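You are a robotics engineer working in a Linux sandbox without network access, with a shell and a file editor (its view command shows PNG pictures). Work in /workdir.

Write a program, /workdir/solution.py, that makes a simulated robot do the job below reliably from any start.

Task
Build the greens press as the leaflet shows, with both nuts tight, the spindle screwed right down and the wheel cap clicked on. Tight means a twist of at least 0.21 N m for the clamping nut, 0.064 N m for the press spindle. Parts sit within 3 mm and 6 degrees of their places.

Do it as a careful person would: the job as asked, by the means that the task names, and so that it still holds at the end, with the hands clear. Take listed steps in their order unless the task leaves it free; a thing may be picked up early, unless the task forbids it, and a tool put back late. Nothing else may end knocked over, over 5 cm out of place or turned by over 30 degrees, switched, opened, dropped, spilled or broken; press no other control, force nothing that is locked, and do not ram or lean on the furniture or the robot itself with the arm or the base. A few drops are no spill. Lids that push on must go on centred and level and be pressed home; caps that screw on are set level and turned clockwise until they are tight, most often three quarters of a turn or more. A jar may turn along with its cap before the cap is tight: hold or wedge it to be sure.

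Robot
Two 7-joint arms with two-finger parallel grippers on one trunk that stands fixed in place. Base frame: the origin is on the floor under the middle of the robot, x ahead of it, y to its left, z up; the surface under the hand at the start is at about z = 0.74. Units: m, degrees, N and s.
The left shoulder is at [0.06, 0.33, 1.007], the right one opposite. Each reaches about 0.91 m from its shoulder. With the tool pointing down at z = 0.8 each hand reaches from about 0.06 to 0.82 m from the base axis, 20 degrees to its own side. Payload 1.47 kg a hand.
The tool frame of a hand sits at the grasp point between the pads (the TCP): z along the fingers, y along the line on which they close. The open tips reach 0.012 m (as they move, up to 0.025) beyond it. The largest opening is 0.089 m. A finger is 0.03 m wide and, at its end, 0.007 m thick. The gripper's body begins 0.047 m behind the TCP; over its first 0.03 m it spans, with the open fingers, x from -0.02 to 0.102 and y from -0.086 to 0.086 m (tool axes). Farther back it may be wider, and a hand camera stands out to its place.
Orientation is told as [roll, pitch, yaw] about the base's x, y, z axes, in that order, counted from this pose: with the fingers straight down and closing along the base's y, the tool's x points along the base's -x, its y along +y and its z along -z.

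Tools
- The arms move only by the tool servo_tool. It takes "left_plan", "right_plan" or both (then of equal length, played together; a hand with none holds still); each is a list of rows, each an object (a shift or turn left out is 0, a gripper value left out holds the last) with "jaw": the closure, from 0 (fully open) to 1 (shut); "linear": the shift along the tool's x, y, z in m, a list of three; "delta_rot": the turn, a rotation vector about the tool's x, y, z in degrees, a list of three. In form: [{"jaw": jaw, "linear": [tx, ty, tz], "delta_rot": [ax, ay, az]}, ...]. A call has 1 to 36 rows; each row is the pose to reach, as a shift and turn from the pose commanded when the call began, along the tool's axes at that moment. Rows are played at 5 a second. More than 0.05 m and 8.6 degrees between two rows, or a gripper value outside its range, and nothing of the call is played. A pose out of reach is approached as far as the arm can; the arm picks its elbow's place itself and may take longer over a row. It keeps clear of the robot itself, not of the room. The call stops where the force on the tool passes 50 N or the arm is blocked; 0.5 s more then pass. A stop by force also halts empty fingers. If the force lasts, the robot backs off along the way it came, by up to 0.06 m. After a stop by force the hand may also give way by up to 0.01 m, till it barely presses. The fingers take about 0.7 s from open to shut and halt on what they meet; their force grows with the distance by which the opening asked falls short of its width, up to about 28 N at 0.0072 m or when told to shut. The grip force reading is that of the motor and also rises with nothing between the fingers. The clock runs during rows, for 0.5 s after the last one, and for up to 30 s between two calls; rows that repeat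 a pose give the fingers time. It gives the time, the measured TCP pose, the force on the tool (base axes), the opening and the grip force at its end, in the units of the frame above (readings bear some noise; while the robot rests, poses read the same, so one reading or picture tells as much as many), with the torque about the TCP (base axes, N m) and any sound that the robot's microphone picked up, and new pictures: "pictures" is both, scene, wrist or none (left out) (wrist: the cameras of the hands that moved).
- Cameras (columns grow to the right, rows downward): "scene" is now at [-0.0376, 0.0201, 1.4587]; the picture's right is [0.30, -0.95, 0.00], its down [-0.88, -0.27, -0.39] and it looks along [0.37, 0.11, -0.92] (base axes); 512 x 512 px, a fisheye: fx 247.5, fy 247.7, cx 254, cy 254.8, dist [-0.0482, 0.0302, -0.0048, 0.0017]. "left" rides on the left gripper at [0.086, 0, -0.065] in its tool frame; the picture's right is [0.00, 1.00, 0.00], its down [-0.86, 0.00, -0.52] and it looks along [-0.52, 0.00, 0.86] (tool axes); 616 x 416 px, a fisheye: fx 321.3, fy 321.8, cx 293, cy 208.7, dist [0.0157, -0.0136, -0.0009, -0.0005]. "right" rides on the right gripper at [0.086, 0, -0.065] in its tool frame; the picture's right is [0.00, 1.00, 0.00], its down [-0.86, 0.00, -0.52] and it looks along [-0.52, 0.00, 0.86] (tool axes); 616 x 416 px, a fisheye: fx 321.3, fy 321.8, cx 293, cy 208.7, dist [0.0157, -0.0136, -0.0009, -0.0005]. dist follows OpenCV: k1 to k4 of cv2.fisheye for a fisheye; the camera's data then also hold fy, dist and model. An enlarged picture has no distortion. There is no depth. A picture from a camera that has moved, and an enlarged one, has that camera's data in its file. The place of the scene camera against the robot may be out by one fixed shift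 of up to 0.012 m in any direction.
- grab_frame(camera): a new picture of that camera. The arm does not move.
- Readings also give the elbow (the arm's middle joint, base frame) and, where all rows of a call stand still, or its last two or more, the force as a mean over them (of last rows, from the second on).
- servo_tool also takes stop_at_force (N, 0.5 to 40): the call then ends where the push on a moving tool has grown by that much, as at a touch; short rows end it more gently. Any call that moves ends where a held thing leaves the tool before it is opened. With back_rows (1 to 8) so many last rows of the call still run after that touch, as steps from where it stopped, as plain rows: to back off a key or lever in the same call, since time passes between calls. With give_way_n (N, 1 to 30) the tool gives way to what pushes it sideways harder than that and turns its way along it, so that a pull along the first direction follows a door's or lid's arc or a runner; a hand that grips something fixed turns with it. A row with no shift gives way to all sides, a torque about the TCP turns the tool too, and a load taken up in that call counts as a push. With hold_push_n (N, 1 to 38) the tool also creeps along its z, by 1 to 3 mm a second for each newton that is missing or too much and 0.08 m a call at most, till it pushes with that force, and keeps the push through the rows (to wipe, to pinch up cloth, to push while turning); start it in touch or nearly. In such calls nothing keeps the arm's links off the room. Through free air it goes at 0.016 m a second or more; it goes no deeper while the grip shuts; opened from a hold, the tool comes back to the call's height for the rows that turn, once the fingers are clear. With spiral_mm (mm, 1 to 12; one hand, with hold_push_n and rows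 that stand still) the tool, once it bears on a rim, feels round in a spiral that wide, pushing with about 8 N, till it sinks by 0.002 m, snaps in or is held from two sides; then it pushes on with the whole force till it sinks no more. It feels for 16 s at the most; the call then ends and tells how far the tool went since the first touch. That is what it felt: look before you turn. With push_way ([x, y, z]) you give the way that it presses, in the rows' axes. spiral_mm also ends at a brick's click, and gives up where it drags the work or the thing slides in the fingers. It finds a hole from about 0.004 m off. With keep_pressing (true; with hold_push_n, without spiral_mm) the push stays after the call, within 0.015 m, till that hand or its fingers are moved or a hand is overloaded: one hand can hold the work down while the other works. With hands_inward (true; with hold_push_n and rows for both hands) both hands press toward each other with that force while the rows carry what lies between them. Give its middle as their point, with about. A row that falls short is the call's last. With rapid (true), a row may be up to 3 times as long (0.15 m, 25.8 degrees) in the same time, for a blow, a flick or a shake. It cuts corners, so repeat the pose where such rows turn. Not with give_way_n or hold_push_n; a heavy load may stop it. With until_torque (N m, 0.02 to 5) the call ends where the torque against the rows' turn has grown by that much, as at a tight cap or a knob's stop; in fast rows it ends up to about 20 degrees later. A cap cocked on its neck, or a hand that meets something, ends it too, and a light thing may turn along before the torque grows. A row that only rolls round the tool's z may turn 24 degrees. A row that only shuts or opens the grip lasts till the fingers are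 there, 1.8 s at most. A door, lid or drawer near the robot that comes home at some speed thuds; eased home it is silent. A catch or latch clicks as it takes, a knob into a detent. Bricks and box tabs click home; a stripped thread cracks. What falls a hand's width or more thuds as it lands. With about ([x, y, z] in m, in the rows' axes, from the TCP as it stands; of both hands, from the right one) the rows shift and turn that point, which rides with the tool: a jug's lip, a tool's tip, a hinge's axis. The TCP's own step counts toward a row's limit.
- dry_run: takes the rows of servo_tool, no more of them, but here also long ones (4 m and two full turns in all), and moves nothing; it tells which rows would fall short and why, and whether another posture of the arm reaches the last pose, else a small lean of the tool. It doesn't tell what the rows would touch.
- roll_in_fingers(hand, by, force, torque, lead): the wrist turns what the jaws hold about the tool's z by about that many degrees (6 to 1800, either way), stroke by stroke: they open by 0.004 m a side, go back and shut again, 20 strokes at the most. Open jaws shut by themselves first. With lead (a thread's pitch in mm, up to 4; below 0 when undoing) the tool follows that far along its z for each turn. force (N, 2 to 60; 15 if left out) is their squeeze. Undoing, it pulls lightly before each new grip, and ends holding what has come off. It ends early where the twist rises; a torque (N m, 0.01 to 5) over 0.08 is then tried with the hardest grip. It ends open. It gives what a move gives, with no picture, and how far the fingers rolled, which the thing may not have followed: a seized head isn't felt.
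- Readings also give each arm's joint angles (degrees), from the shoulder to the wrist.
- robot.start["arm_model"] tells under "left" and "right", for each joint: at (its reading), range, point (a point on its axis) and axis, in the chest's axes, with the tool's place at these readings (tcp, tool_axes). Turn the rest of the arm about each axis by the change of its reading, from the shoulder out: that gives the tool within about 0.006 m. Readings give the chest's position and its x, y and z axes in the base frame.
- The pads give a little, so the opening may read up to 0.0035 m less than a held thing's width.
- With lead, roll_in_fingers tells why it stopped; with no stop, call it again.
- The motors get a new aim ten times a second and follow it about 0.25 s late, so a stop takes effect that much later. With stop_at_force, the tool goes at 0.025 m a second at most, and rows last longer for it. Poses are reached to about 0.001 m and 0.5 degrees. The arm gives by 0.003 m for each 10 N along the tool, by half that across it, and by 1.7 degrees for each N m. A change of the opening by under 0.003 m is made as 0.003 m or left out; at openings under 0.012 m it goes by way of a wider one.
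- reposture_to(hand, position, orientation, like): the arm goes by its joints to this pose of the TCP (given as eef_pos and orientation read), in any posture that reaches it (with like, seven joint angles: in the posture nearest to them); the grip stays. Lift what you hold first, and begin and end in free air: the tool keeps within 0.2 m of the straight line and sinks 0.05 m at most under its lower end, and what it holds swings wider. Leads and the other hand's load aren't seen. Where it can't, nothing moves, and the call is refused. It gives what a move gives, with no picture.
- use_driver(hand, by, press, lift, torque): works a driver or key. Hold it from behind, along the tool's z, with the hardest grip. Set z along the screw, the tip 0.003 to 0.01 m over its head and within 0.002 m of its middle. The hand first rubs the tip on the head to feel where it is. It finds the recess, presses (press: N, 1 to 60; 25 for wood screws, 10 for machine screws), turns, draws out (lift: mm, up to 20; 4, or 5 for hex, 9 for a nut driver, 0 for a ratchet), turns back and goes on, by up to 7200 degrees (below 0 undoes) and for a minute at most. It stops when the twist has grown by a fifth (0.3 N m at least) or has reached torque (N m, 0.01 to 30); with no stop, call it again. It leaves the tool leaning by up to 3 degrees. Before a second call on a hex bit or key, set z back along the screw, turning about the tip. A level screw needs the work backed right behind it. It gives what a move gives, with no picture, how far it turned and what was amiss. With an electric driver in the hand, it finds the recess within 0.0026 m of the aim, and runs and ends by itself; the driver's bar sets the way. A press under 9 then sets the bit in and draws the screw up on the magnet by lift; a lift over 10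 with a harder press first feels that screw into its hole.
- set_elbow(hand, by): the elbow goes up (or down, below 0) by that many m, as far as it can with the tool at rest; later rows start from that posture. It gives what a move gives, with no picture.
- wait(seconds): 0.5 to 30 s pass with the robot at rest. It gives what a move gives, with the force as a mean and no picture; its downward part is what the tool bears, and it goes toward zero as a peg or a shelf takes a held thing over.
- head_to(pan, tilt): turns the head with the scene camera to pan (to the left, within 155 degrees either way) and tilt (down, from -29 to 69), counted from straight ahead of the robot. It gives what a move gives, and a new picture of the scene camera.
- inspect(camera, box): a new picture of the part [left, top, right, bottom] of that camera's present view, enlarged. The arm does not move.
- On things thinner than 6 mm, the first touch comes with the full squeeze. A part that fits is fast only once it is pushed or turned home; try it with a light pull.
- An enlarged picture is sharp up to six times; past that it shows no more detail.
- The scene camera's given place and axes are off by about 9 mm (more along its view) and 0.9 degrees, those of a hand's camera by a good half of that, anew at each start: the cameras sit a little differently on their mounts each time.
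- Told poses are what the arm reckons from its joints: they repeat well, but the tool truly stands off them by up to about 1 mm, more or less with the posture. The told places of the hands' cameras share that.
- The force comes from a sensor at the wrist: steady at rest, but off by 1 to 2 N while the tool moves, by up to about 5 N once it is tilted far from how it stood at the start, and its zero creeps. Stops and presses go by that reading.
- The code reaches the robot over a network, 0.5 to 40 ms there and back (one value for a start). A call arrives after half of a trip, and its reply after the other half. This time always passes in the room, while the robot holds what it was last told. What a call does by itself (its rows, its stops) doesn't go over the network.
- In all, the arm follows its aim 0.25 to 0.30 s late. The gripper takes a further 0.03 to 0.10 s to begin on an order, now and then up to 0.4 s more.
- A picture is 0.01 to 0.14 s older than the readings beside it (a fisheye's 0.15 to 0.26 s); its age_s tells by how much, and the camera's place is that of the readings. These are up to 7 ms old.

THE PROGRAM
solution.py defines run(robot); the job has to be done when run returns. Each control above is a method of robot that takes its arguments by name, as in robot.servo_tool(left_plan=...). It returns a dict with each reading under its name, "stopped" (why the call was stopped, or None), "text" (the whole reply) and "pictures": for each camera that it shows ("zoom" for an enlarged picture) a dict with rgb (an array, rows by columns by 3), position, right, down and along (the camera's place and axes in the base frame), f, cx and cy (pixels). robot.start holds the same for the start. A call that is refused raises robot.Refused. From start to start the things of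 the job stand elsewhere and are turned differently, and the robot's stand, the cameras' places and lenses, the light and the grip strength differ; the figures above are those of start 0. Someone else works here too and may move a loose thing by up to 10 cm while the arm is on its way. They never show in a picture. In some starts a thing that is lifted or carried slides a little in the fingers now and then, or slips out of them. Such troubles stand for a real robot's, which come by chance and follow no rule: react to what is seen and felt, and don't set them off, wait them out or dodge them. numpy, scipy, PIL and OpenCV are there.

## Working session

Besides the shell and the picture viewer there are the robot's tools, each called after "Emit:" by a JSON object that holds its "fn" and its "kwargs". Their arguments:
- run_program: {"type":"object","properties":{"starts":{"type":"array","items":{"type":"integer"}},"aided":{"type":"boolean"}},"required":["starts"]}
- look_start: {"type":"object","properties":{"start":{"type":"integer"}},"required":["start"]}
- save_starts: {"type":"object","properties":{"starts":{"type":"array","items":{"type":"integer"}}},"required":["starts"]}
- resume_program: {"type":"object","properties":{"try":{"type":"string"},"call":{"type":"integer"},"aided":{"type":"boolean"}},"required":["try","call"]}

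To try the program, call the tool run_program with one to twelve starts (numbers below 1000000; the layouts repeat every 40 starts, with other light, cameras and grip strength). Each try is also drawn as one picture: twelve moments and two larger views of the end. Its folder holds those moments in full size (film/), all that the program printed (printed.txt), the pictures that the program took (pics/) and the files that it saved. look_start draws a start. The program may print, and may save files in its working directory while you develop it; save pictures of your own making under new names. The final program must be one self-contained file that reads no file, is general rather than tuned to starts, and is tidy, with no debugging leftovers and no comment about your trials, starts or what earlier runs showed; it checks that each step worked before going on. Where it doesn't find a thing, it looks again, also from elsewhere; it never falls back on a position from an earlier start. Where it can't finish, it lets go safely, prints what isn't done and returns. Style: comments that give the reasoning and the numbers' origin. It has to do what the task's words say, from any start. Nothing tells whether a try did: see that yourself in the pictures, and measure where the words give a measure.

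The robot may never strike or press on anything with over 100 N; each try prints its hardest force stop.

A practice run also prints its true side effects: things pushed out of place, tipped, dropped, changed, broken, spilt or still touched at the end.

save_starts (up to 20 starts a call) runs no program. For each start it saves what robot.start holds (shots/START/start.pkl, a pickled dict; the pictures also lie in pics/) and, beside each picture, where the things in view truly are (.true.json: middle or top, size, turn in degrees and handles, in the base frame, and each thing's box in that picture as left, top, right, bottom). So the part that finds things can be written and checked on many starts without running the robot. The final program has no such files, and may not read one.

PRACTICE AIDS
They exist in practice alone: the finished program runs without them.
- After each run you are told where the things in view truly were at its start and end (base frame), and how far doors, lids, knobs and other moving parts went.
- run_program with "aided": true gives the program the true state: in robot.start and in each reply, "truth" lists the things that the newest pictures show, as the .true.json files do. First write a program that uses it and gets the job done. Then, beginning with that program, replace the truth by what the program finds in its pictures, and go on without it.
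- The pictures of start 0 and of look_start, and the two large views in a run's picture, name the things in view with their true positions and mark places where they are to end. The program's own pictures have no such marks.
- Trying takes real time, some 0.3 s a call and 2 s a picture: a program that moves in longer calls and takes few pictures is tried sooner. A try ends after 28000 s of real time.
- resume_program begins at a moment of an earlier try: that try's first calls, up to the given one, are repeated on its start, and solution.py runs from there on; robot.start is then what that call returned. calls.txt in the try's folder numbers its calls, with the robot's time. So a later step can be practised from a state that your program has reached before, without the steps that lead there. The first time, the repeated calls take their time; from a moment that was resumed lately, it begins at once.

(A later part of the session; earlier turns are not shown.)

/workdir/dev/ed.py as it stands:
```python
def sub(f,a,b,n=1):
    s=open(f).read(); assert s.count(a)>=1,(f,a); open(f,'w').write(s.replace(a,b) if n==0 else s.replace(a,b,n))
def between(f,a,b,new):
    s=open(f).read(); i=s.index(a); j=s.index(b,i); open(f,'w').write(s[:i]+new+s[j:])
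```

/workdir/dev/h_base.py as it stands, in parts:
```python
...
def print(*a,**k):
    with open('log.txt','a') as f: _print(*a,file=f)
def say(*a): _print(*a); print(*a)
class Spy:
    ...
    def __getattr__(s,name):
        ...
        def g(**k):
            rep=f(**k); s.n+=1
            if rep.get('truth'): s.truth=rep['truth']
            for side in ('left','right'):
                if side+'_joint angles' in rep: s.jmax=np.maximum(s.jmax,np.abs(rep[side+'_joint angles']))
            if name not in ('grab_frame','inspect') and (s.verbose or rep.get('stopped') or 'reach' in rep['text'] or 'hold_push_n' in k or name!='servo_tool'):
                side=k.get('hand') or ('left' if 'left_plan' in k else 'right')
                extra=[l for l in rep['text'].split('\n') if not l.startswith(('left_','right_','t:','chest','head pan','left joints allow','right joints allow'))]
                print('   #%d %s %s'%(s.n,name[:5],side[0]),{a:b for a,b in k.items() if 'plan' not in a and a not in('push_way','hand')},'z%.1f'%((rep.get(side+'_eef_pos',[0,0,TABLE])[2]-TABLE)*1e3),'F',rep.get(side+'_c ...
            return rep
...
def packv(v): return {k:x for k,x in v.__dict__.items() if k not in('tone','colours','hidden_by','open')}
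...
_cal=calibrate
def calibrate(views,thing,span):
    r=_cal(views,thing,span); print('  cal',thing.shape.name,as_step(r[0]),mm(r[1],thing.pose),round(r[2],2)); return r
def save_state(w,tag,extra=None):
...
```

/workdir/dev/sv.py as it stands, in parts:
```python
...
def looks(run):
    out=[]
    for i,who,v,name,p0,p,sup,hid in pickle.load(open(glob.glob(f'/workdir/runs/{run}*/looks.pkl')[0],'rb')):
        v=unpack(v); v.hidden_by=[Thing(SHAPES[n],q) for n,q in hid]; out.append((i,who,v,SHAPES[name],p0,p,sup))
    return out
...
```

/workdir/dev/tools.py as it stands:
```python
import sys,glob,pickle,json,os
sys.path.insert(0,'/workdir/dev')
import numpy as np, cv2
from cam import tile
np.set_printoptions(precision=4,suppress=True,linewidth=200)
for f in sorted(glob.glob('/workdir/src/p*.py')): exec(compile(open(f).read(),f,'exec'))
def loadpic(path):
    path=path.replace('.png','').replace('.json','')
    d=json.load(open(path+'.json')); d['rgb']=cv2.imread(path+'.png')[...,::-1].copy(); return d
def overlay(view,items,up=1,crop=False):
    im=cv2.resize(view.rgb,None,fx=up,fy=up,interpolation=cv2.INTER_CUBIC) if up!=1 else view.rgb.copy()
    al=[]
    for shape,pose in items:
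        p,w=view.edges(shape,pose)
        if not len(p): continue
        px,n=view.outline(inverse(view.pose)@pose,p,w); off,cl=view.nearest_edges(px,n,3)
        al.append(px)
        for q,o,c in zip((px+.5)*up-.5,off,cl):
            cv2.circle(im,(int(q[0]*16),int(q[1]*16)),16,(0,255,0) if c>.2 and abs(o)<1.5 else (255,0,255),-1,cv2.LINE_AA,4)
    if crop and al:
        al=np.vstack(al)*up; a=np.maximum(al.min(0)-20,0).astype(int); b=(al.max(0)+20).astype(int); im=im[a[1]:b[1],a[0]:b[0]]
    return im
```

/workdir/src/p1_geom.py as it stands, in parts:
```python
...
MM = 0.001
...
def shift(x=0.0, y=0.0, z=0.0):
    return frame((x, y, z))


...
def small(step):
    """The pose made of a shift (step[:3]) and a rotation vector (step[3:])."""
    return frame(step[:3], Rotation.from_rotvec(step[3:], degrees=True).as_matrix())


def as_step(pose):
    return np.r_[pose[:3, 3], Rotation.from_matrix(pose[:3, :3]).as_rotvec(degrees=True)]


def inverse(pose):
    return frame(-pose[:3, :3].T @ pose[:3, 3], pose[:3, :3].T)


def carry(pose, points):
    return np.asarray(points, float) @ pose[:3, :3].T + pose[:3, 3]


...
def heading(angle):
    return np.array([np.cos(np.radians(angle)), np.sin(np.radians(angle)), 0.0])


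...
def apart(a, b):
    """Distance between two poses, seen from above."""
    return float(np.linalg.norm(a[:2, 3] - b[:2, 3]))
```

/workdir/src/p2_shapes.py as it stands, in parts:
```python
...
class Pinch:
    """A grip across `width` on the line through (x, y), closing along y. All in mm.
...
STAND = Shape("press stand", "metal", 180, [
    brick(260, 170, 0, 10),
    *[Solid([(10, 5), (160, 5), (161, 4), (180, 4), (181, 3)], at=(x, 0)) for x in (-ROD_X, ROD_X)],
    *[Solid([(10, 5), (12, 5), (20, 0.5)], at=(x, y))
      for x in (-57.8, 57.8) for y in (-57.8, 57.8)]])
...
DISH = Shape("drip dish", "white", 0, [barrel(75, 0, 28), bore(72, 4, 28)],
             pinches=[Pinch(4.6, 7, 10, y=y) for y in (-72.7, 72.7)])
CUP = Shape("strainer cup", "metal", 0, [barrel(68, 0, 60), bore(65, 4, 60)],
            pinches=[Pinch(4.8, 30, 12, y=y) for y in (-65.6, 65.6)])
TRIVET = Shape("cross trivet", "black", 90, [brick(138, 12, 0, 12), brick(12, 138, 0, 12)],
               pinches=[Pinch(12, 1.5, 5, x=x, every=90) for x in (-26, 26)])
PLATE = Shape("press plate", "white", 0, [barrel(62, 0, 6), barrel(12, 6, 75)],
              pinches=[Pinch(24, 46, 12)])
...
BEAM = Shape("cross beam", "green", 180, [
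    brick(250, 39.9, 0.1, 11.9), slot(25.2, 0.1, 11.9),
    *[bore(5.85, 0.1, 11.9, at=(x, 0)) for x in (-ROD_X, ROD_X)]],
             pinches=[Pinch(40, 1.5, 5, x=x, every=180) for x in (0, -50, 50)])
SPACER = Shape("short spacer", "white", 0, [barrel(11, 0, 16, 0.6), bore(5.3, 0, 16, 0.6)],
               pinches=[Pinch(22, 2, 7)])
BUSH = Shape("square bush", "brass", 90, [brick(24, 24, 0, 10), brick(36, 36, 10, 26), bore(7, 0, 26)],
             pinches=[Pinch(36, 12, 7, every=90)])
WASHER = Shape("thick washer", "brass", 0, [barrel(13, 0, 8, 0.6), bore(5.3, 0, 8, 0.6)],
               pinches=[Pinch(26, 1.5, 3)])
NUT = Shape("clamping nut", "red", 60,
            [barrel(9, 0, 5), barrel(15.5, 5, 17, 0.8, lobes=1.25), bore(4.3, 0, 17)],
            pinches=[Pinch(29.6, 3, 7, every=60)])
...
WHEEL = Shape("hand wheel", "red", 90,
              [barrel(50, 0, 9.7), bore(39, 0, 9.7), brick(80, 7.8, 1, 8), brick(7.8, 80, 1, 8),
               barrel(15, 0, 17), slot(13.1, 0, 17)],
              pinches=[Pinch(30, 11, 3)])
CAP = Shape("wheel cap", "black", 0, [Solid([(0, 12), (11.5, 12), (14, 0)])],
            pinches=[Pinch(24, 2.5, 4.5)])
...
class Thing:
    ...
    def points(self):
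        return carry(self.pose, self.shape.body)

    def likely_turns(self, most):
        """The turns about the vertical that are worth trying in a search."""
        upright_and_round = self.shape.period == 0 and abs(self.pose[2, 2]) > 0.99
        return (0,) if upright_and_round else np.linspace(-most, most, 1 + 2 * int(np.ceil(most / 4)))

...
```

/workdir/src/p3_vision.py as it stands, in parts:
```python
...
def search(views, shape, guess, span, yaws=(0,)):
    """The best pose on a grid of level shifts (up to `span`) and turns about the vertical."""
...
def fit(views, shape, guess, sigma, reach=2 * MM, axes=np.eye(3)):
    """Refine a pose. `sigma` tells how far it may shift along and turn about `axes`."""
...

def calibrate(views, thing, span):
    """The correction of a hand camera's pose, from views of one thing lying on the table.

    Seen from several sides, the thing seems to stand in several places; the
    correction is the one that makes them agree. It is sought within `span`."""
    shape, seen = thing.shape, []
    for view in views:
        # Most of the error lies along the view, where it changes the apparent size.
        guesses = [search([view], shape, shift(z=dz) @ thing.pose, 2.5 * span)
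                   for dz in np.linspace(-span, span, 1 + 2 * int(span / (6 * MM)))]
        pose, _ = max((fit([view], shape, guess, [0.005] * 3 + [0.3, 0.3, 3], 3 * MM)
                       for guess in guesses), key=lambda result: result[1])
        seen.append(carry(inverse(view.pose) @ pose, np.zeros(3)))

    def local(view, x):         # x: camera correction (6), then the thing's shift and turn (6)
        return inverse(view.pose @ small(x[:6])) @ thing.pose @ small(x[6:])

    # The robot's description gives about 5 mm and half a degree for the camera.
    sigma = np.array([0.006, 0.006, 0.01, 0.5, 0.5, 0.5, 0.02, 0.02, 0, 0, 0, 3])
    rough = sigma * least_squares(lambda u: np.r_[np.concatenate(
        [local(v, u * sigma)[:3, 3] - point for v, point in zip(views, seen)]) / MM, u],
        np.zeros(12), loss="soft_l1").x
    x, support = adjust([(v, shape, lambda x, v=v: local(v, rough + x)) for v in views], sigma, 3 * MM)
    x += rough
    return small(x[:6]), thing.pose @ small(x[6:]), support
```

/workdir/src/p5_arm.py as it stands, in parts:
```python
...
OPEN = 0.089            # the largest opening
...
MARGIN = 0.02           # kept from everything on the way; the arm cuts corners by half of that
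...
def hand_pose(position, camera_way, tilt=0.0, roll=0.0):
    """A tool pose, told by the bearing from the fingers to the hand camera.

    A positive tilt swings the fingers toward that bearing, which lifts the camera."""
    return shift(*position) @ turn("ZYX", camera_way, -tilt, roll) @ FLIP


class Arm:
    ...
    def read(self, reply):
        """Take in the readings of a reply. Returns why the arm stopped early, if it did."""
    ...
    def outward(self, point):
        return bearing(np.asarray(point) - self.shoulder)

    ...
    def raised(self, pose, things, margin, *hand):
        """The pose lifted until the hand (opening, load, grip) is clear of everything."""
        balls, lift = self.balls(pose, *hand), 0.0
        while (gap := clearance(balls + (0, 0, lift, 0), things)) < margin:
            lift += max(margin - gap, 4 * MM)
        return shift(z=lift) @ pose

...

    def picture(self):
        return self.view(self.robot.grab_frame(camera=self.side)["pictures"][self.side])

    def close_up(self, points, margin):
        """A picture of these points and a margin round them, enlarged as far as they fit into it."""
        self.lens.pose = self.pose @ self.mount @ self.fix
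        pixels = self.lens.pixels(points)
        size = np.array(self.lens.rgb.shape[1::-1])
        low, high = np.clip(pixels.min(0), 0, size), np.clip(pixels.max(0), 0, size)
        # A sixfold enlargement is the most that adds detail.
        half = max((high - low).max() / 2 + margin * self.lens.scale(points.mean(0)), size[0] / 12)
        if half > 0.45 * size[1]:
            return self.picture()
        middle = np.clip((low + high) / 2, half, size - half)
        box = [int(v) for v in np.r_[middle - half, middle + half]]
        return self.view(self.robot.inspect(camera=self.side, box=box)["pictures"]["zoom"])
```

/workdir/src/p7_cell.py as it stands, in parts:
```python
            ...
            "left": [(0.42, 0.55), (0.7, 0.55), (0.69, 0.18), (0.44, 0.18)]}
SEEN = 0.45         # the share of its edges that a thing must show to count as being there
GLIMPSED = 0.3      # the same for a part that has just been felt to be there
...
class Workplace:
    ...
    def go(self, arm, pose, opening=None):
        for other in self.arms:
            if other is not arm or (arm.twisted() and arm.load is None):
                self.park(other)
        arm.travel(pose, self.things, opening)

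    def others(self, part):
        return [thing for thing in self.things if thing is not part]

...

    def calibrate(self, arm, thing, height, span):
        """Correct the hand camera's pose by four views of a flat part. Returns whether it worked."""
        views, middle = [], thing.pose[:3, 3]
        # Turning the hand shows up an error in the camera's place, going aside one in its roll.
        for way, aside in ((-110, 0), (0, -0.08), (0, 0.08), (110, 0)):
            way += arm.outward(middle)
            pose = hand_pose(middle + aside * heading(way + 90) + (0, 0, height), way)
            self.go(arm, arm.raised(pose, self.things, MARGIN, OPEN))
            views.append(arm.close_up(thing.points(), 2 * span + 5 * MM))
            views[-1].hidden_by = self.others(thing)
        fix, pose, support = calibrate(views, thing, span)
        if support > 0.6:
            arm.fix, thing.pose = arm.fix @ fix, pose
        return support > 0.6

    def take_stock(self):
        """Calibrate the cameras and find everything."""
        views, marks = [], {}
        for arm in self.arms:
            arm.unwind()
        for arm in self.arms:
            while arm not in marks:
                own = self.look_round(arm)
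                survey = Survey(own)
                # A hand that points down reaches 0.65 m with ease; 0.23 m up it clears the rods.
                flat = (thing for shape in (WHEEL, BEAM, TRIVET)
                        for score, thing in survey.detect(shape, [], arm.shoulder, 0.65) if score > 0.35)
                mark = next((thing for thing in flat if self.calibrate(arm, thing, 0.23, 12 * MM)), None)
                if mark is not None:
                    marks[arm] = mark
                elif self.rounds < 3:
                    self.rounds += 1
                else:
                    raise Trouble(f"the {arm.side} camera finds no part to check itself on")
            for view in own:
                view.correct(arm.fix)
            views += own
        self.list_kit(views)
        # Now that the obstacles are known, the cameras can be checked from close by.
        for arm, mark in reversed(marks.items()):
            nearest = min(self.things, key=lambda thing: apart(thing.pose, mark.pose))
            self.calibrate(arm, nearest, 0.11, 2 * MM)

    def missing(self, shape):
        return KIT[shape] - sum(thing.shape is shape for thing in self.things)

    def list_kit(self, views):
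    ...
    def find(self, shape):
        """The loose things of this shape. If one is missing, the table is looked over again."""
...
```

View /tmp/v.png

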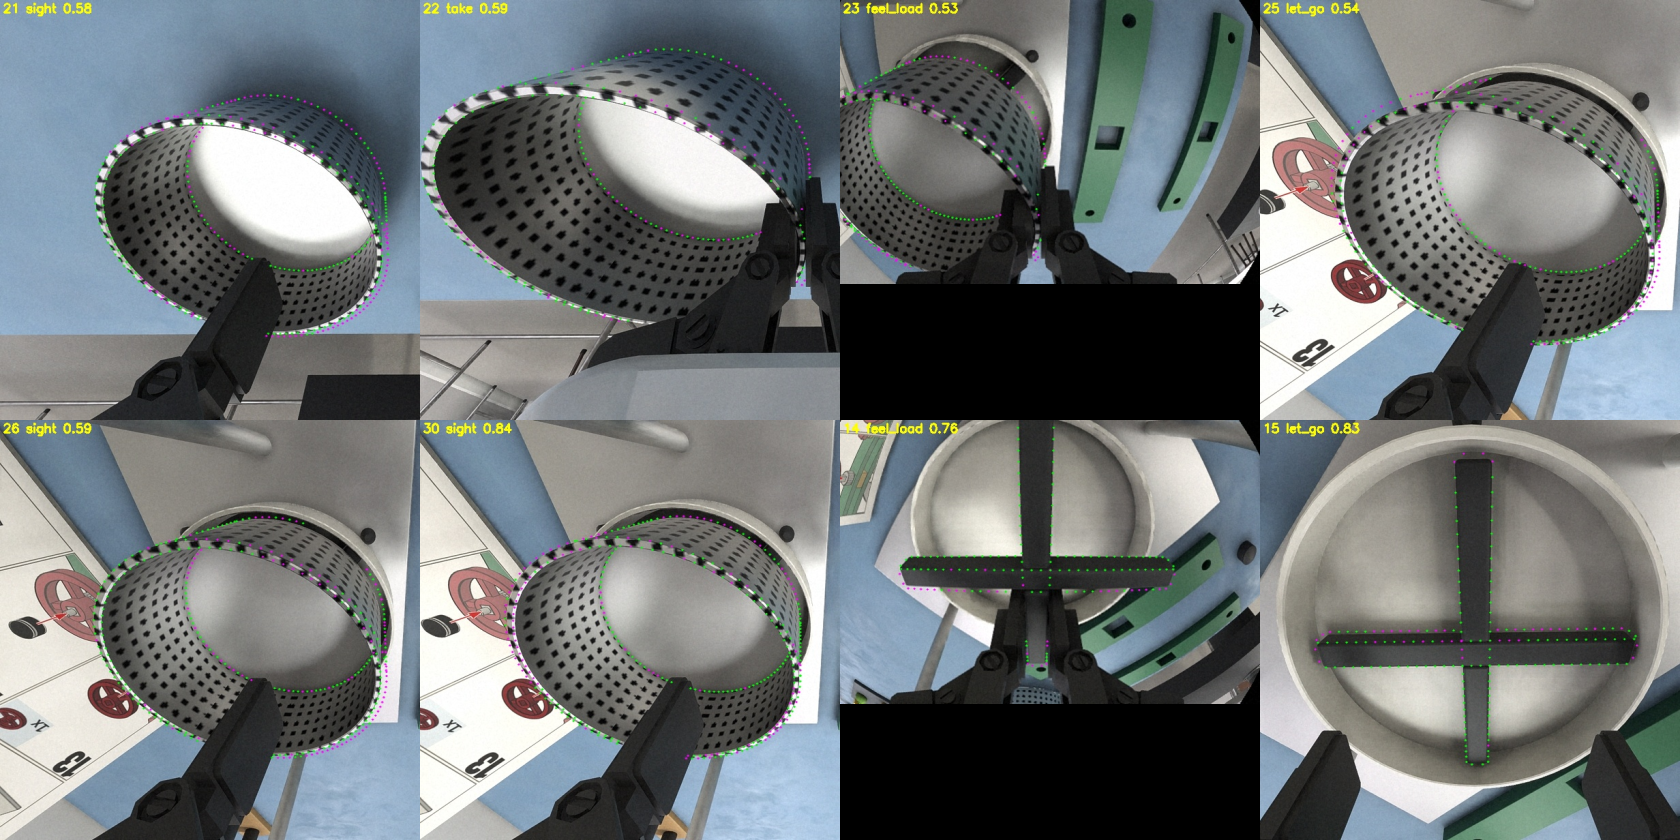

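```bash
cd /workdir; cat > /tmp/c.py <<'EOF'
exec(open('/workdir/dev/sv.py').read())
import time
for run in ('033_start86','033_start82'):
  for i,who,v,sh,p0,p,sup in looks(run):
    if sh not in (CUP,DISH): continue
    r=[]; t=time.time()
    for dx,dy,dz in product((-2,0,2),(-2,0,2),(-1.5,0,1.5)):
        q,s=fit([v],sh,shift(dx*MM,dy*MM,dz*MM)@p,[.003,.003,.002,0,0,0],1*MM); r.append((s,q))
    r.sort(key=lambda a:-a[0]); keep=[]
    for s,q in r:
        if all(np.linalg.norm((q-k)[:3,3])>.001 for _,k in keep): keep.append((s,q))
    print(i,who,sh.name[-4:],'%.2f'%sup,(p[:2,3]*1e3).round(1),' ; '.join('%.2f %s'%(s,((q-p)[:3,3]*1e3).round(1)) for s,q in keep[:3]),'%.1fs'%(time.time()-t))
EOF
python3 /tmp/c.py; cat dev/dims.py | cut -c1-220; cat dev/h_dims.py | cut -c1-200 | tail -32
```

```text
3 sight dish 0.76 [682.6 381.9] 0.80 [-0.7  0.1 -1.8] ; 0.57 [ 2.  -1.9  1.4] ; 0.56 [2.1 1.2 1.1] 0.6s
4 take dish 0.63 [683.2 382.5] 0.75 [-0.5  0.3 -1.7] ; 0.68 [ 0.1 -0.2 -0.2] ; 0.52 [-1.3 -0.4 -0.8] 0.5s
5 feel_load dish 0.67 [683.  153.3] 0.67 [-0.1 -0.1  0.1] ; 0.67 [-0.4 -0.2 -1.3] ; 0.63 [ 1.4  0.3 -2.2] 0.6s
7 let_go dish 0.87 [683.  152.2] 0.86 [ 0.4  0.7 -1.4] ; 0.65 [ 0.5  0.6 -0.1] ; 0.49 [-1.7 -2.1  1.9] 0.8s
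20 sight  cup 0.15 [495.9 392.2] 0.18 [-0.2  0.4  1.3] ; 0.18 [-1.9  1.7  0.1] ; 0.18 [2.1 0.4 1. ] 0.5s
21 sight  cup 0.58 [545.5 402.2] 0.63 [-0.8  2.9 -2.3] ; 0.59 [-1.8  2.6 -0.6] ; 0.57 [-0.1  0.1 -0.3] 0.5s
22 take  cup 0.59 [545.  399.6] 0.61 [-0.6  2.5 -1.7] ; 0.61 [-0.   2.2 -0. ] ; 0.60 [-2.   2.7 -1.9] 0.5s
23 feel_load  cup 0.53 [682.5 152. ] 0.74 [ 2.9  1.8 -2.7] ; 0.61 [ 3.2  0.4 -0.8] ; 0.58 [ 0.9  0.6 -1.2] 0.7s
25 let_go  cup 0.54 [682.7 148.5] 0.62 [ 2.1  2.2 -0.6] ; 0.55 [1.7 0.  0.4] ; 0.55 [2.1 1.8 0.8] 0.8s
26 sight  cup 0.59 [681.4 151.4] 0.81 [ 2.8  0.9 -2.2] ; 0.59 [-0.1 -0.  -0. ] ; 0.58 [ 2.8 -1.6  0.4] 0.8s
27 take  cup 0.61 [679.4 151. ] 0.69 [ 2.7  0.6 -1.8] ; 0.62 [ 0.2  0.1 -0.1] ; 0.58 [ 2.5  0.2 -0.6] 0.7s
28 feel_load  cup 0.61 [682.6 152.1] 0.82 [ 3.1  0.9 -2.2] ; 0.70 [ 3.   2.  -2.4] ; 0.60 [ 0.6  0.4 -0.6] 0.7s
29 let_go  cup 0.54 [682.5 149.2] 0.65 [ 2.2  2.  -0.5] ; 0.55 [-0.   0.2  0. ] ; 0.51 [1.8 0.2 0.2] 0.9s
30 sight  cup 0.84 [684.  151.7] 0.83 [ 0.5  0.6 -0.9] ; 0.70 [ 0.5  1.9 -2. ] ; 0.59 [0.5 0.5 1.4] 0.9s
31 take  cup 0.59 [682.6 152.1] 0.68 [ 2.3  0.6 -1.6] ; 0.59 [ 0.2  0.1 -0.2] ; 0.58 [ 2.1  0.1 -0.5] 0.7s
32 feel_load  cup 0.59 [681.1 151.9] 0.64 [ 1.9  0.4 -1.2] ; 0.60 [ 2.   2.2 -1.6] ; 0.59 [ 0.1 -0.3 -1.1] 0.7s
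34 let_go  cup 0.67 [684.  151.8] 0.80 [ 0.4  0.5 -1.4] ; 0.65 [ 0.4  1.6 -2.1] ; 0.62 [ 0.4  0.2 -0.4] 0.9s
3 sight dish 0.88 [662.8 407.2] 0.87 [0.7 0.7 1.2] ; 0.75 [0.2 0.9 0.2] ; 0.72 [-0.3  1.  -0.7] 0.6s
4 take dish 0.64 [662.9 405.4] 0.69 [0.5 1.8 1.2] ; 0.58 [ 0.4 -1.3  0. ] ; 0.54 [0.5 1.2 2.3] 0.5s
5 feel_load dish 0.73 [626.4 146.2] 0.71 [-0.2  0.  -0.2] ; 0.64 [ 0.2 -0.1  1.9] ; 0.63 [-2.6 -1.2  0.8] 0.7s
7 let_go dish 0.72 [626.3 145.2] 0.70 [ 1.1 -0.2  1.2] ; 0.49 [-1.2 -1.5 -1.4] ; 0.49 [ 1.   0.1 -0.1] 0.8s
16 sight  cup 0.58 [429.3 389.8] 0.61 [0.3 1.8 1.3] ; 0.60 [-2.1 -1.5 -1. ] ; 0.60 [-2.  -0.5 -0.2] 0.5s
17 take  cup 0.61 [431.1 387.5] 0.63 [-0.1  1.6  0.8] ; 0.62 [ 0.1 -3.  -0.2] ; 0.61 [-2.5  1.7  1.3] 0.5s
18 feel_load  cup 0.80 [629.8 145.6] 0.78 [0.7 0.2 0.8] ; 0.70 [-2.1  2.3  0.1] ; 0.68 [-1.8 -1.4 -1.4] 0.7s
20 let_go  cup 0.72 [628.8 146.7] 0.73 [ 0.3 -0.1  0.5] ; 0.55 [-2.6  2.  -0.8] ; 0.55 [-0.1  1.5 -1.4] 0.8s
21 sight  cup 0.73 [628.5 146.8] 0.70 [ 0.4 -0.1  0.6] ; 0.63 [ 0.3  0.6 -0.9] ; 0.63 [1.2 0.2 1.5] 0.8s
22 take  cup 0.65 [628.8 144.6] 0.67 [0.3 0.1 0.4] ; 0.58 [-1.7  0.2  1.5] ; 0.58 [ 0.2  0.1 -0.7] 0.7s
23 feel_load  cup 0.78 [627.2 144.4] 0.76 [-0.4  0.  -0.3] ; 0.63 [-0.4  1.5 -1.1] ; 0.60 [-1.9 -0.4 -1.2] 0.7s
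25 let_go  cup 0.69 [626.2 145.3] 0.67 [ 0.3 -0.1  0.4] ; 0.59 [1.1 0.2 1.1] ; 0.58 [-2.  -0.1 -0.6] 0.9s
exec(open('/workdir/dev/tools.py').read())
LOG=pickle.load(open('/workdir/runs/009_start13/log.pkl','rb'))
def raw(shape,eye,sp):
    cs=[c for s in shape.solids if s.drawn for c in s.curves(eye,sp)]
    return np.vstack([(c[1:]+c[:-1])/2 for c in cs]),np.vstack([np.diff(c,axis=0) for c in cs])
def joint(objs,fix,fixsig,reach=(1.5,1,.6,.4,.3),viewsig=(.0004,.05)):
    """objs: list of dict(make,dims,dsig,pose,psig,pics). Returns new fix; updates in place"""
    for stage in reach:
      for it in range(2):
        n=6; idx=[]
        for o in objs:
            o['i']=n; n+=6+len(o['dims'])+6*len(o['pics'])
        A=[];b=[]; sig=np.zeros(n); sig[:6]=fixsig; cur=np.zeros(n)
        for o in objs:
            i=o['i']; nd=len(o['dims']); sig[i:i+6]=o['psig']; sig[i+6:i+6+nd]=o['dsig']
            o.setdefault('dv',np.zeros((len(o['pics']),6)))
            sh=o['make'](*o['dims']); o['sup']=[]
            for k,v in enumerate(o['views']):
                j=i+6+nd+6*k; sig[j:j+6]=[viewsig[0]]*3+[viewsig[1]]*3; cur[j:j+6]=o['dv'][k]
                v.pose=v.told@small(o['dv'][k])@fix
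                eye=carry(inverse(o['pose']),v.pose[:3,3]); sp=np.clip(sh.radius/25,.6*MM,2*MM)*1.00371
                P,W=raw(sh,eye,sp); keep=(np.abs(sh.distance(P))<.3*MM)&~sh.hides(P,eye)&v.shows(v.pixels(carry(o['pose'],P)))
                P,W=P[keep],W[keep]; W/=np.linalg.norm(W,axis=1,keepdims=True)
                T=inverse(v.pose)@o['pose']; px,nn=v.outline(T,P,W); sc=v.focal[0]/np.linalg.norm(T[:3,3]); win=max(2,stage*MM*sc)
                off,cl=v.nearest_edges(px,nn,win); w=np.sqrt(cl)/(1+(2*off/win)**2)/win
                o['sup'].append(round(float(np.mean((cl>.2)&(np.abs(off)<max(1.2,.35*MM*sc)))),2))
                J=np.zeros((len(P),n))
                for a in range(6):
                    e=np.eye(6)[a]*(1e-6 if a<3 else 1e-3)
                    J[:,a]=J[:,j+a]=((v.lens(carry(inverse(small(e))@T,P))-px)*nn).sum(1)/e[a]
                    J[:,i+a]=((v.lens(carry(T@small(e),P))-px)*nn).sum(1)/e[a]
                for a in range(nd):
                    d=np.array(o['dims'],float); d[a]+=1e-5
                    P2,_=raw(o['make'](*d),eye,sp)
                    if len(P2)==len(keep): J[:,i+6+a]=((v.lens(carry(T,P2[keep]))-px)*nn).sum(1)/1e-5
                A.append(J*w[:,None]); b.append(off*w)
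        fr=sig>0
        A=np.vstack(A)[:,fr]; A=np.vstack([A,np.diag(1/sig[fr])]); b=np.r_[np.concatenate(b),-cur[fr]/sig[fr]]
        x=np.zeros(n); x[fr]=np.linalg.lstsq(A*sig[fr],b,rcond=None)[0]*sig[fr]
        fix=fix@small(x[:6])
        for o in objs:
            i=o['i']; nd=len(o['dims']); o['pose']=o['pose']@small(x[i:i+6]); o['dims']=np.array(o['dims'])+x[i+6:i+6+nd]; o['dv']+=x[i+6+nd:i+6+nd+6*len(o['pics'])].reshape(-1,6)
    return fix
def obj(name,make,dims,fix,dsig=1.0,yaw=True,span=.008,yaws=(0,),guess=None,zsig=0):
    pics=[l for l in LOG if l['name']==name]; views=[View(l['pic'],fix) for l in pics]; sh=make(*dims)
    g=pics[0]['guess'] if guess is None else guess
    p=search(views[0],sh,g,span,yaws); p,s=fit(views,sh,p,[.005,.005,0,0,0,3 if yaw else 0],3*MM)
    return dict(name=name,make=make,dims=dims,dsig=dsig,pose=p,psig=[.003,.003,zsig,0,0,2 if yaw else 0],pics=pics,views=views,guess=g)
def report(objs):
    for o in objs: print(o['name'],np.round(o['dims'],2),as_step(inverse(o['guess'])@o['pose']),o['sup'],np.abs(o['dv']).max(0))
def show(objs,path,n=3,k=(0,1,2),sc=1): tile([overlay(o['views'][i],[(o['make'](*o['dims']),o['pose'])]) for o in objs for i in k],n,path,sc)

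class Light(Shape):
    def __init__(s,*solids):
        s.solids=solids; full=[q for q in solids if not q.hole]; s.height=max(q.z[-1] for q in full)
        s.radius=max(np.linalg.norm(np.abs(q.at)+q.box+q.grow.max()) if q.box is not None else np.linalg.norm(q.at)+q.grow.max()+q.lobes for q in full)
        a.move(shift(z=max(0,1.0-a.aim[2,3]))@a.aim); a.move(hand_pose((.3,.55 if a.side=='left' else -.5,1.05),90 if a.side=='left' else -90))
    R.move(hand_pose((.3,-.5,1.05),-90))
    shots(L,STAND,T['press stand'][0],1.0,[100,10,-80],back=0)
    shots(L,BEAM,T['cross beam'][0],.88,[120,20,-60],back=0)
    shots(L,CUP,T['strainer cup'][0],.88,[100,0,-100])
    shots(L,DISH,T['drip dish'][0],.9,[100,0,-100])
    shots(L,TRIVET,T['cross trivet'][0],.86,[100,0,-100])
    shots(L,SLEEVE,T['long sleeve'][0],.93,[140,70,0],[0,0,25])
    log[-1]['x']=1
    shots(L,RACK,T['long sleeve'][0],.93,[140,70,0],[0,0,25])
    home(L)
    shots(R,PLATE,T['press plate'][0],.9,[-140,-60,0])
    shots(R,WHEEL,T['hand wheel'][0],.83,[-120,0,100])
    for sh,n in ((NUT,'clamping nut'),(SPACER,'short spacer'),(WASHER,'thick washer'),(BUSH,'square bush')):
        p=sorted(T[n],key=lambda p:p[0,3])[0]
        shots(R,sh,p,.815,[-120,0,100],[0,0,-12],back=0)
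    v=R.lens=View(robot.start['pictures']['right'])
    for sh,uv,z in ((CAP,(491-322,233-0),.75),(BLOCK,(552-322,108),.784),(SPINDLE,(554-322,149),.752)):
        v=View(robot.start['pictures']['right'])
        p=standing(*v.on_level((615-uv[0]/.7,415-uv[1]/.7),z)[:2]); print(sh.name,p[:3,3])
        if sh is SPINDLE: sh=Shape('press spindle',0,barrel(45,0,28))
        shots(R,sh,p,.815 if sh is CAP else .85,[-120,0,100],[0,0,-12],back=0)
    pickle.dump(log,open('log.pkl','wb'))
    # how far can the arm stretch
    R.move(shift(z=.15)@R.aim)
    for t,z in ((0,.95),(0,.8),(45,.8)):
      R.move(hand_pose((.55,-.45,.95),0,t))
      for x in np.arange(.72,.96,.005):
        p=hand_pose((x,-.33,z),0,t)
        if not .632<R.stretch(p)<.655: continue
        s=as_step(inverse(R.aim)@p)
        print(t,z,round(x,3),round(R.stretch(p),4),robot.dry_run(right_plan=[{'linear':s[:3].tolist(),'delta_rot':s[3:].tolist()}])['text'])
```

```bash
cd /workdir; cat > /tmp/e.py <<'EOF'
exec(open('/workdir/dev/ed.py').read())
f='/workdir/src/p3_vision.py'
s=open(f).read(); i=s.index("def calibrate(views"); s=s[:i]+'''def calibrate(views, thing, span):
    """The correction of a hand camera's pose, from views of one thing lying on the table.

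    Seen from several sides, the thing seems to stand in several places; the
    correction is the one that makes them agree. It is sought within `span`.
    Also returns the thing's pose and whether the views bear the result out."""
    shape, seen, supports = thing.shape, [], []
    for view in views:
        # Most of the error lies along the view, where it changes the apparent size.
        guesses = [search([view], shape, shift(z=dz) @ thing.pose, 2.5 * span, thing.likely_turns(3))
                   for dz in np.linspace(-span, span, 5)]
        pose, support = max((fit([view], shape, guess, [0.005] * 3 + [0.5, 0.5, 3]) for guess in guesses),
                            key=lambda result: result[1])
        seen.append(inverse(view.pose) @ pose)
        supports.append(support)

    # The camera's correction, about 5 mm and half a degree by the robot's description,
    # then the thing's shift and turn on the table.
    sigma = np.array([0.006, 0.006, 0.01, 0.5, 0.5, 0.5, 0.02, 0.02, 0, 0, 0, 3])

    def misses(x):      # in units of what one picture and the arm's own reckoning are good to
        return np.array([as_step(inverse(view.pose @ small(x[:6]) @ local) @ thing.pose @ small(x[6:]))
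                         for view, local in zip(views, seen)]) / [0.0004, 0.0004, 0.0004, 1, 1, 0.2]

    x = sigma * least_squares(lambda u: np.r_[misses(u * sigma).ravel(), u], np.zeros(12), loss="soft_l1").x
    agreed = min(supports) > 0.6 and np.abs(misses(x)).max() < 5
    return small(x[:6]), thing.pose @ small(x[6:]), agreed
'''
open(f,'w').write(s+"\n")
f='/workdir/src/p7_cell.py'
between(f,"    def calibrate(self, arm, thing, height, span):","    def take_stock(",'''    def calibrate(self, arm, thing, stations, span):
        """Correct the hand camera's pose by views of a flat part. Returns whether it worked."""
        views, middle = [], thing.pose[:3, 3]
        for height, way, aside in stations:
            way += arm.outward(middle)
            pose = hand_pose(middle + aside * heading(way + 90) + (0, 0, height), way)
            self.go(arm, arm.raised(pose, self.things, MARGIN, OPEN))
            views.append(arm.close_up(thing.points(), 2 * span + 2 * MM))
            views[-1].hidden_by = self.others(thing)
        fix, pose, agreed = calibrate(views, thing, span)
        if agreed:
            arm.fix, thing.pose = arm.fix @ fix, pose
        return agreed

''')
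sub(f,"                # A hand that points down reaches 0.65 m with ease; 0.23 m up it clears the rods.","                # A hand that points down reaches 0.65 m with ease.")
sub(f,"self.calibrate(arm, thing, 0.23, 12 * MM)","self.calibrate(arm, thing, FAR, 12 * MM)")
between(f,"        for arm, mark in reversed(marks.items()):","    def missing(",'''        for arm, mark in reversed(marks.items()):
            flat = sorted((thing for thing in self.loose if thing.shape in (WHEEL, BEAM)),
                          key=lambda thing: apart(thing.pose, mark.pose))
            any(self.calibrate(arm, thing, NEAR, 2 * MM) for thing in flat
                if np.linalg.norm((thing.middle() - arm.shoulder)[:2]) < 0.68)

''')
sub(f,"SEEN = 0.45 ",'''# Where a camera is checked from: height, bearing and distance aside. Turning the hand shows up an
# error in the camera's place, going aside one in its roll, and coming closer one in its aim.
FAR = [(0.23, -110, -0.07), (0.23, 0, 0), (0.23, 110, 0.07)]        # high enough to clear the rods
NEAR = [(0.055, -110, 0), (0.11, 0, -0.07), (0.055, 0, 0), (0.11, 0, 0.07), (0.055, 110, 0)]
SEEN = 0.45 ''')
f='/workdir/src/p5_arm.py'
sub(f,'''    def picture(self):
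''','''    def settle(self):
        """A picture is a quarter of a second old, and then the arm was still up to 1 mm short."""
        self.read(self.robot.wait(seconds=0.5))

    def picture(self):
        self.settle()
''')
sub(f,'''        box = [int(v) for v in np.r_[middle - half, middle + half]]
''','''        box = [int(v) for v in np.r_[middle - half, middle + half]]
        self.settle()
''')
f='/workdir/src/p2_shapes.py'
sub(f,"pinches=[Pinch(30, 11, 3)])","pinches=[Pinch(24, 11, 3, every=90)])     # in line with the spokes the hub grips as 24 mm")
f='/workdir/dev/h_base.py'
sub(f,"if name not in ('grab_frame','inspect') and","if name not in ('grab_frame','inspect','wait','set_elbow') and")
sub(f,"round(r[2],2)); return r","r[2]); return r")
EOF
python3 /tmp/e.py; cat > dev/h_c2.py <<'EOF'
def run(robot):
    robot=Spy(robot); out=[]
    try:
        w=Workplace(robot); w.take_stock(); arm=w.arms[1]
        for sh in (WHEEL,BEAM,DISH,CUP,TRIVET,PLATE,BUSH,NUT,WASHER,SPACER,CAP,STAND):
            t=min(w.find(sh),key=lambda t:np.linalg.norm(t.middle()-arm.shoulder)); m=t.pose[:3,3]+(0,0,sh.height); pts=t.points()
            if sh is STAND:
                rod=carry(t.pose,[(-.105,0,z*MM) for z in (155,181)]); m=rod[1]; pts=rod
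            if np.linalg.norm((m-arm.shoulder)[:2])>.72: continue
            for h,way in [(.1,-120),(.04,-120),(.04,-40),(.04,40),(.04,120),(.1,60)]:
                way+=arm.outward(m)
                try: w.go(arm,arm.raised(hand_pose(m+(0,0,h),way),w.things,MARGIN,OPEN),OPEN)
                except Trouble as e: print(e); continue
                out.append((sh.name,t.pose,packv(arm.close_up(pts,10*MM))))
    except Exception: say(traceback.format_exc())
    pickle.dump((out,arm.fix,arm.mount),open('cal.pkl','wb'))
EOF
dev/mk.sh dev/h_base.py dev/h_c2.py
```

```text
(no output)
```

Emit:
{"fn": "run_program", "kwargs": {"starts": [83,82]}}

```text
start 83: the program ran to its end; ended at 478 s after 298 calls; force stops 0; side effects: none; picture: runs/035_start83/film.png
truly, at the start (base frame, m): press stand middle [0.568, 0.138, 0.83], turned -83.0 degrees; drip dish middle [0.57, 0.394, 0.754], turned -90.0 degrees; cross trivet middle [0.521, 0.569, 0.746], turned -60.0 degrees; strainer cup middle [0.398, 0.402, 0.77], turned -82.0 degrees; press plate middle [0.611, -0.09, 0.777], turned -86.0 degrees; long sleeve middle [0.706, 0.481, 0.803], turned -90.0 degrees; cross beam middle [0.33, 0.166, 0.746], turned -86.0 degrees; short spacer middle [0.531, -0.193, 0.748], turned 110.0 degrees; thick washer middle [0.354, -0.297, 0.744], turned -95.0 degrees; long sleeve middle [0.706, 0.425, 0.803], turned -90.0 degrees; cross beam middle [0.425, 0.155, 0.746], turned -93.0 degrees; short spacer middle [0.355, -0.225, 0.748], turned -169.0 degrees; thick washer middle [0.412, -0.21, 0.744], turned -125.0 degrees; square bush middle [0.733, -0.137, 0.753], turned 16.0 degrees; hand wheel middle [0.439, -0.091, 0.749], turned -130.0 degrees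; clamping nut middle [0.482, -0.214, 0.748], turned -95.0 degrees
truly, at the end (base frame, m): press stand middle [0.568, 0.138, 0.83], turned -83.0 degrees; drip dish middle [0.57, 0.394, 0.754], turned -90.0 degrees; cross trivet middle [0.521, 0.569, 0.746], turned -60.0 degrees; strainer cup middle [0.398, 0.402, 0.77], turned -82.0 degrees; press plate middle [0.611, -0.09, 0.777], turned -86.0 degrees; long sleeve middle [0.706, 0.481, 0.803], turned -90.0 degrees; cross beam middle [0.33, 0.166, 0.746], turned -86.0 degrees; short spacer middle [0.531, -0.193, 0.748], turned 110.0 degrees; thick washer middle [0.354, -0.297, 0.744], turned -95.0 degrees; long sleeve middle [0.706, 0.425, 0.803], turned -90.0 degrees; cross beam middle [0.425, 0.155, 0.746], turned -93.0 degrees; short spacer middle [0.355, -0.225, 0.748], turned -169.0 degrees; thick washer middle [0.412, -0.21, 0.744], turned -125.0 degrees; square bush middle [0.733, -0.137, 0.753], turned 16.0 degrees; hand wheel middle [0.439, -0.091, 0.749], turned -130.0 degrees; clamping nut middle [0.482, -0.214, 0.748], turned -95.0 degrees

start 82: the program ran to its end; ended at 447 s after 281 calls; force stops 0; side effects: none; picture: runs/035_start82/film.png
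truly, at the start (base frame, m): press stand middle [0.625, 0.146, 0.83], turned -91.0 degrees; drip dish middle [0.662, 0.408, 0.754], turned -89.0 degrees; cross trivet middle [0.552, 0.617, 0.746], turned -94.0 degrees; strainer cup middle [0.428, 0.391, 0.77], turned -80.0 degrees; press plate middle [0.673, -0.07, 0.777], turned 85.0 degrees; long sleeve middle [0.719, 0.591, 0.803], turned -61.0 degrees; cross beam middle [0.374, 0.152, 0.746], turned -91.0 degrees; short spacer middle [0.466, -0.233, 0.748], turned 82.0 degrees; thick washer middle [0.805, -0.097, 0.744], turned 50.0 degrees; long sleeve middle [0.747, 0.542, 0.803], turned -61.0 degrees; cross beam middle [0.454, 0.161, 0.746], turned 80.0 degrees; short spacer middle [0.337, -0.251, 0.748], turned 135.0 degrees; thick washer middle [0.384, -0.262, 0.744], turned 106.0 degrees; square bush middle [0.468, -0.297, 0.753], turned 166.0 degrees; hand wheel middle [0.423, -0.048, 0.749], turned -87.0 degrees; clamping nut middle [0.474, -0.182, 0.748], turned 88.0 degrees
truly, at the end (base frame, m): press stand middle [0.625, 0.146, 0.83], turned -91.0 degrees; drip dish middle [0.662, 0.408, 0.754], turned -89.0 degrees; cross trivet middle [0.552, 0.617, 0.746], turned -94.0 degrees; strainer cup middle [0.428, 0.391, 0.77], turned -80.0 degrees; press plate middle [0.673, -0.07, 0.777], turned 85.0 degrees; long sleeve middle [0.719, 0.591, 0.803], turned -61.0 degrees; cross beam middle [0.374, 0.152, 0.746], turned -91.0 degrees; short spacer middle [0.466, -0.233, 0.748], turned 82.0 degrees; thick washer middle [0.805, -0.097, 0.744], turned 50.0 degrees; long sleeve middle [0.747, 0.542, 0.803], turned -61.0 degrees; cross beam middle [0.454, 0.161, 0.746], turned 80.0 degrees; short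 spacer middle [0.337, -0.251, 0.748], turned 135.0 degrees; thick washer middle [0.384, -0.262, 0.744], turned 106.0 degrees; square bush middle [0.468, -0.297, 0.753], turned 166.0 degrees; hand wheel middle [0.423, -0.048, 0.749], turned -87.0 degrees; clamping nut middle [0.474, -0.182, 0.748], turned 88.0 degrees
```

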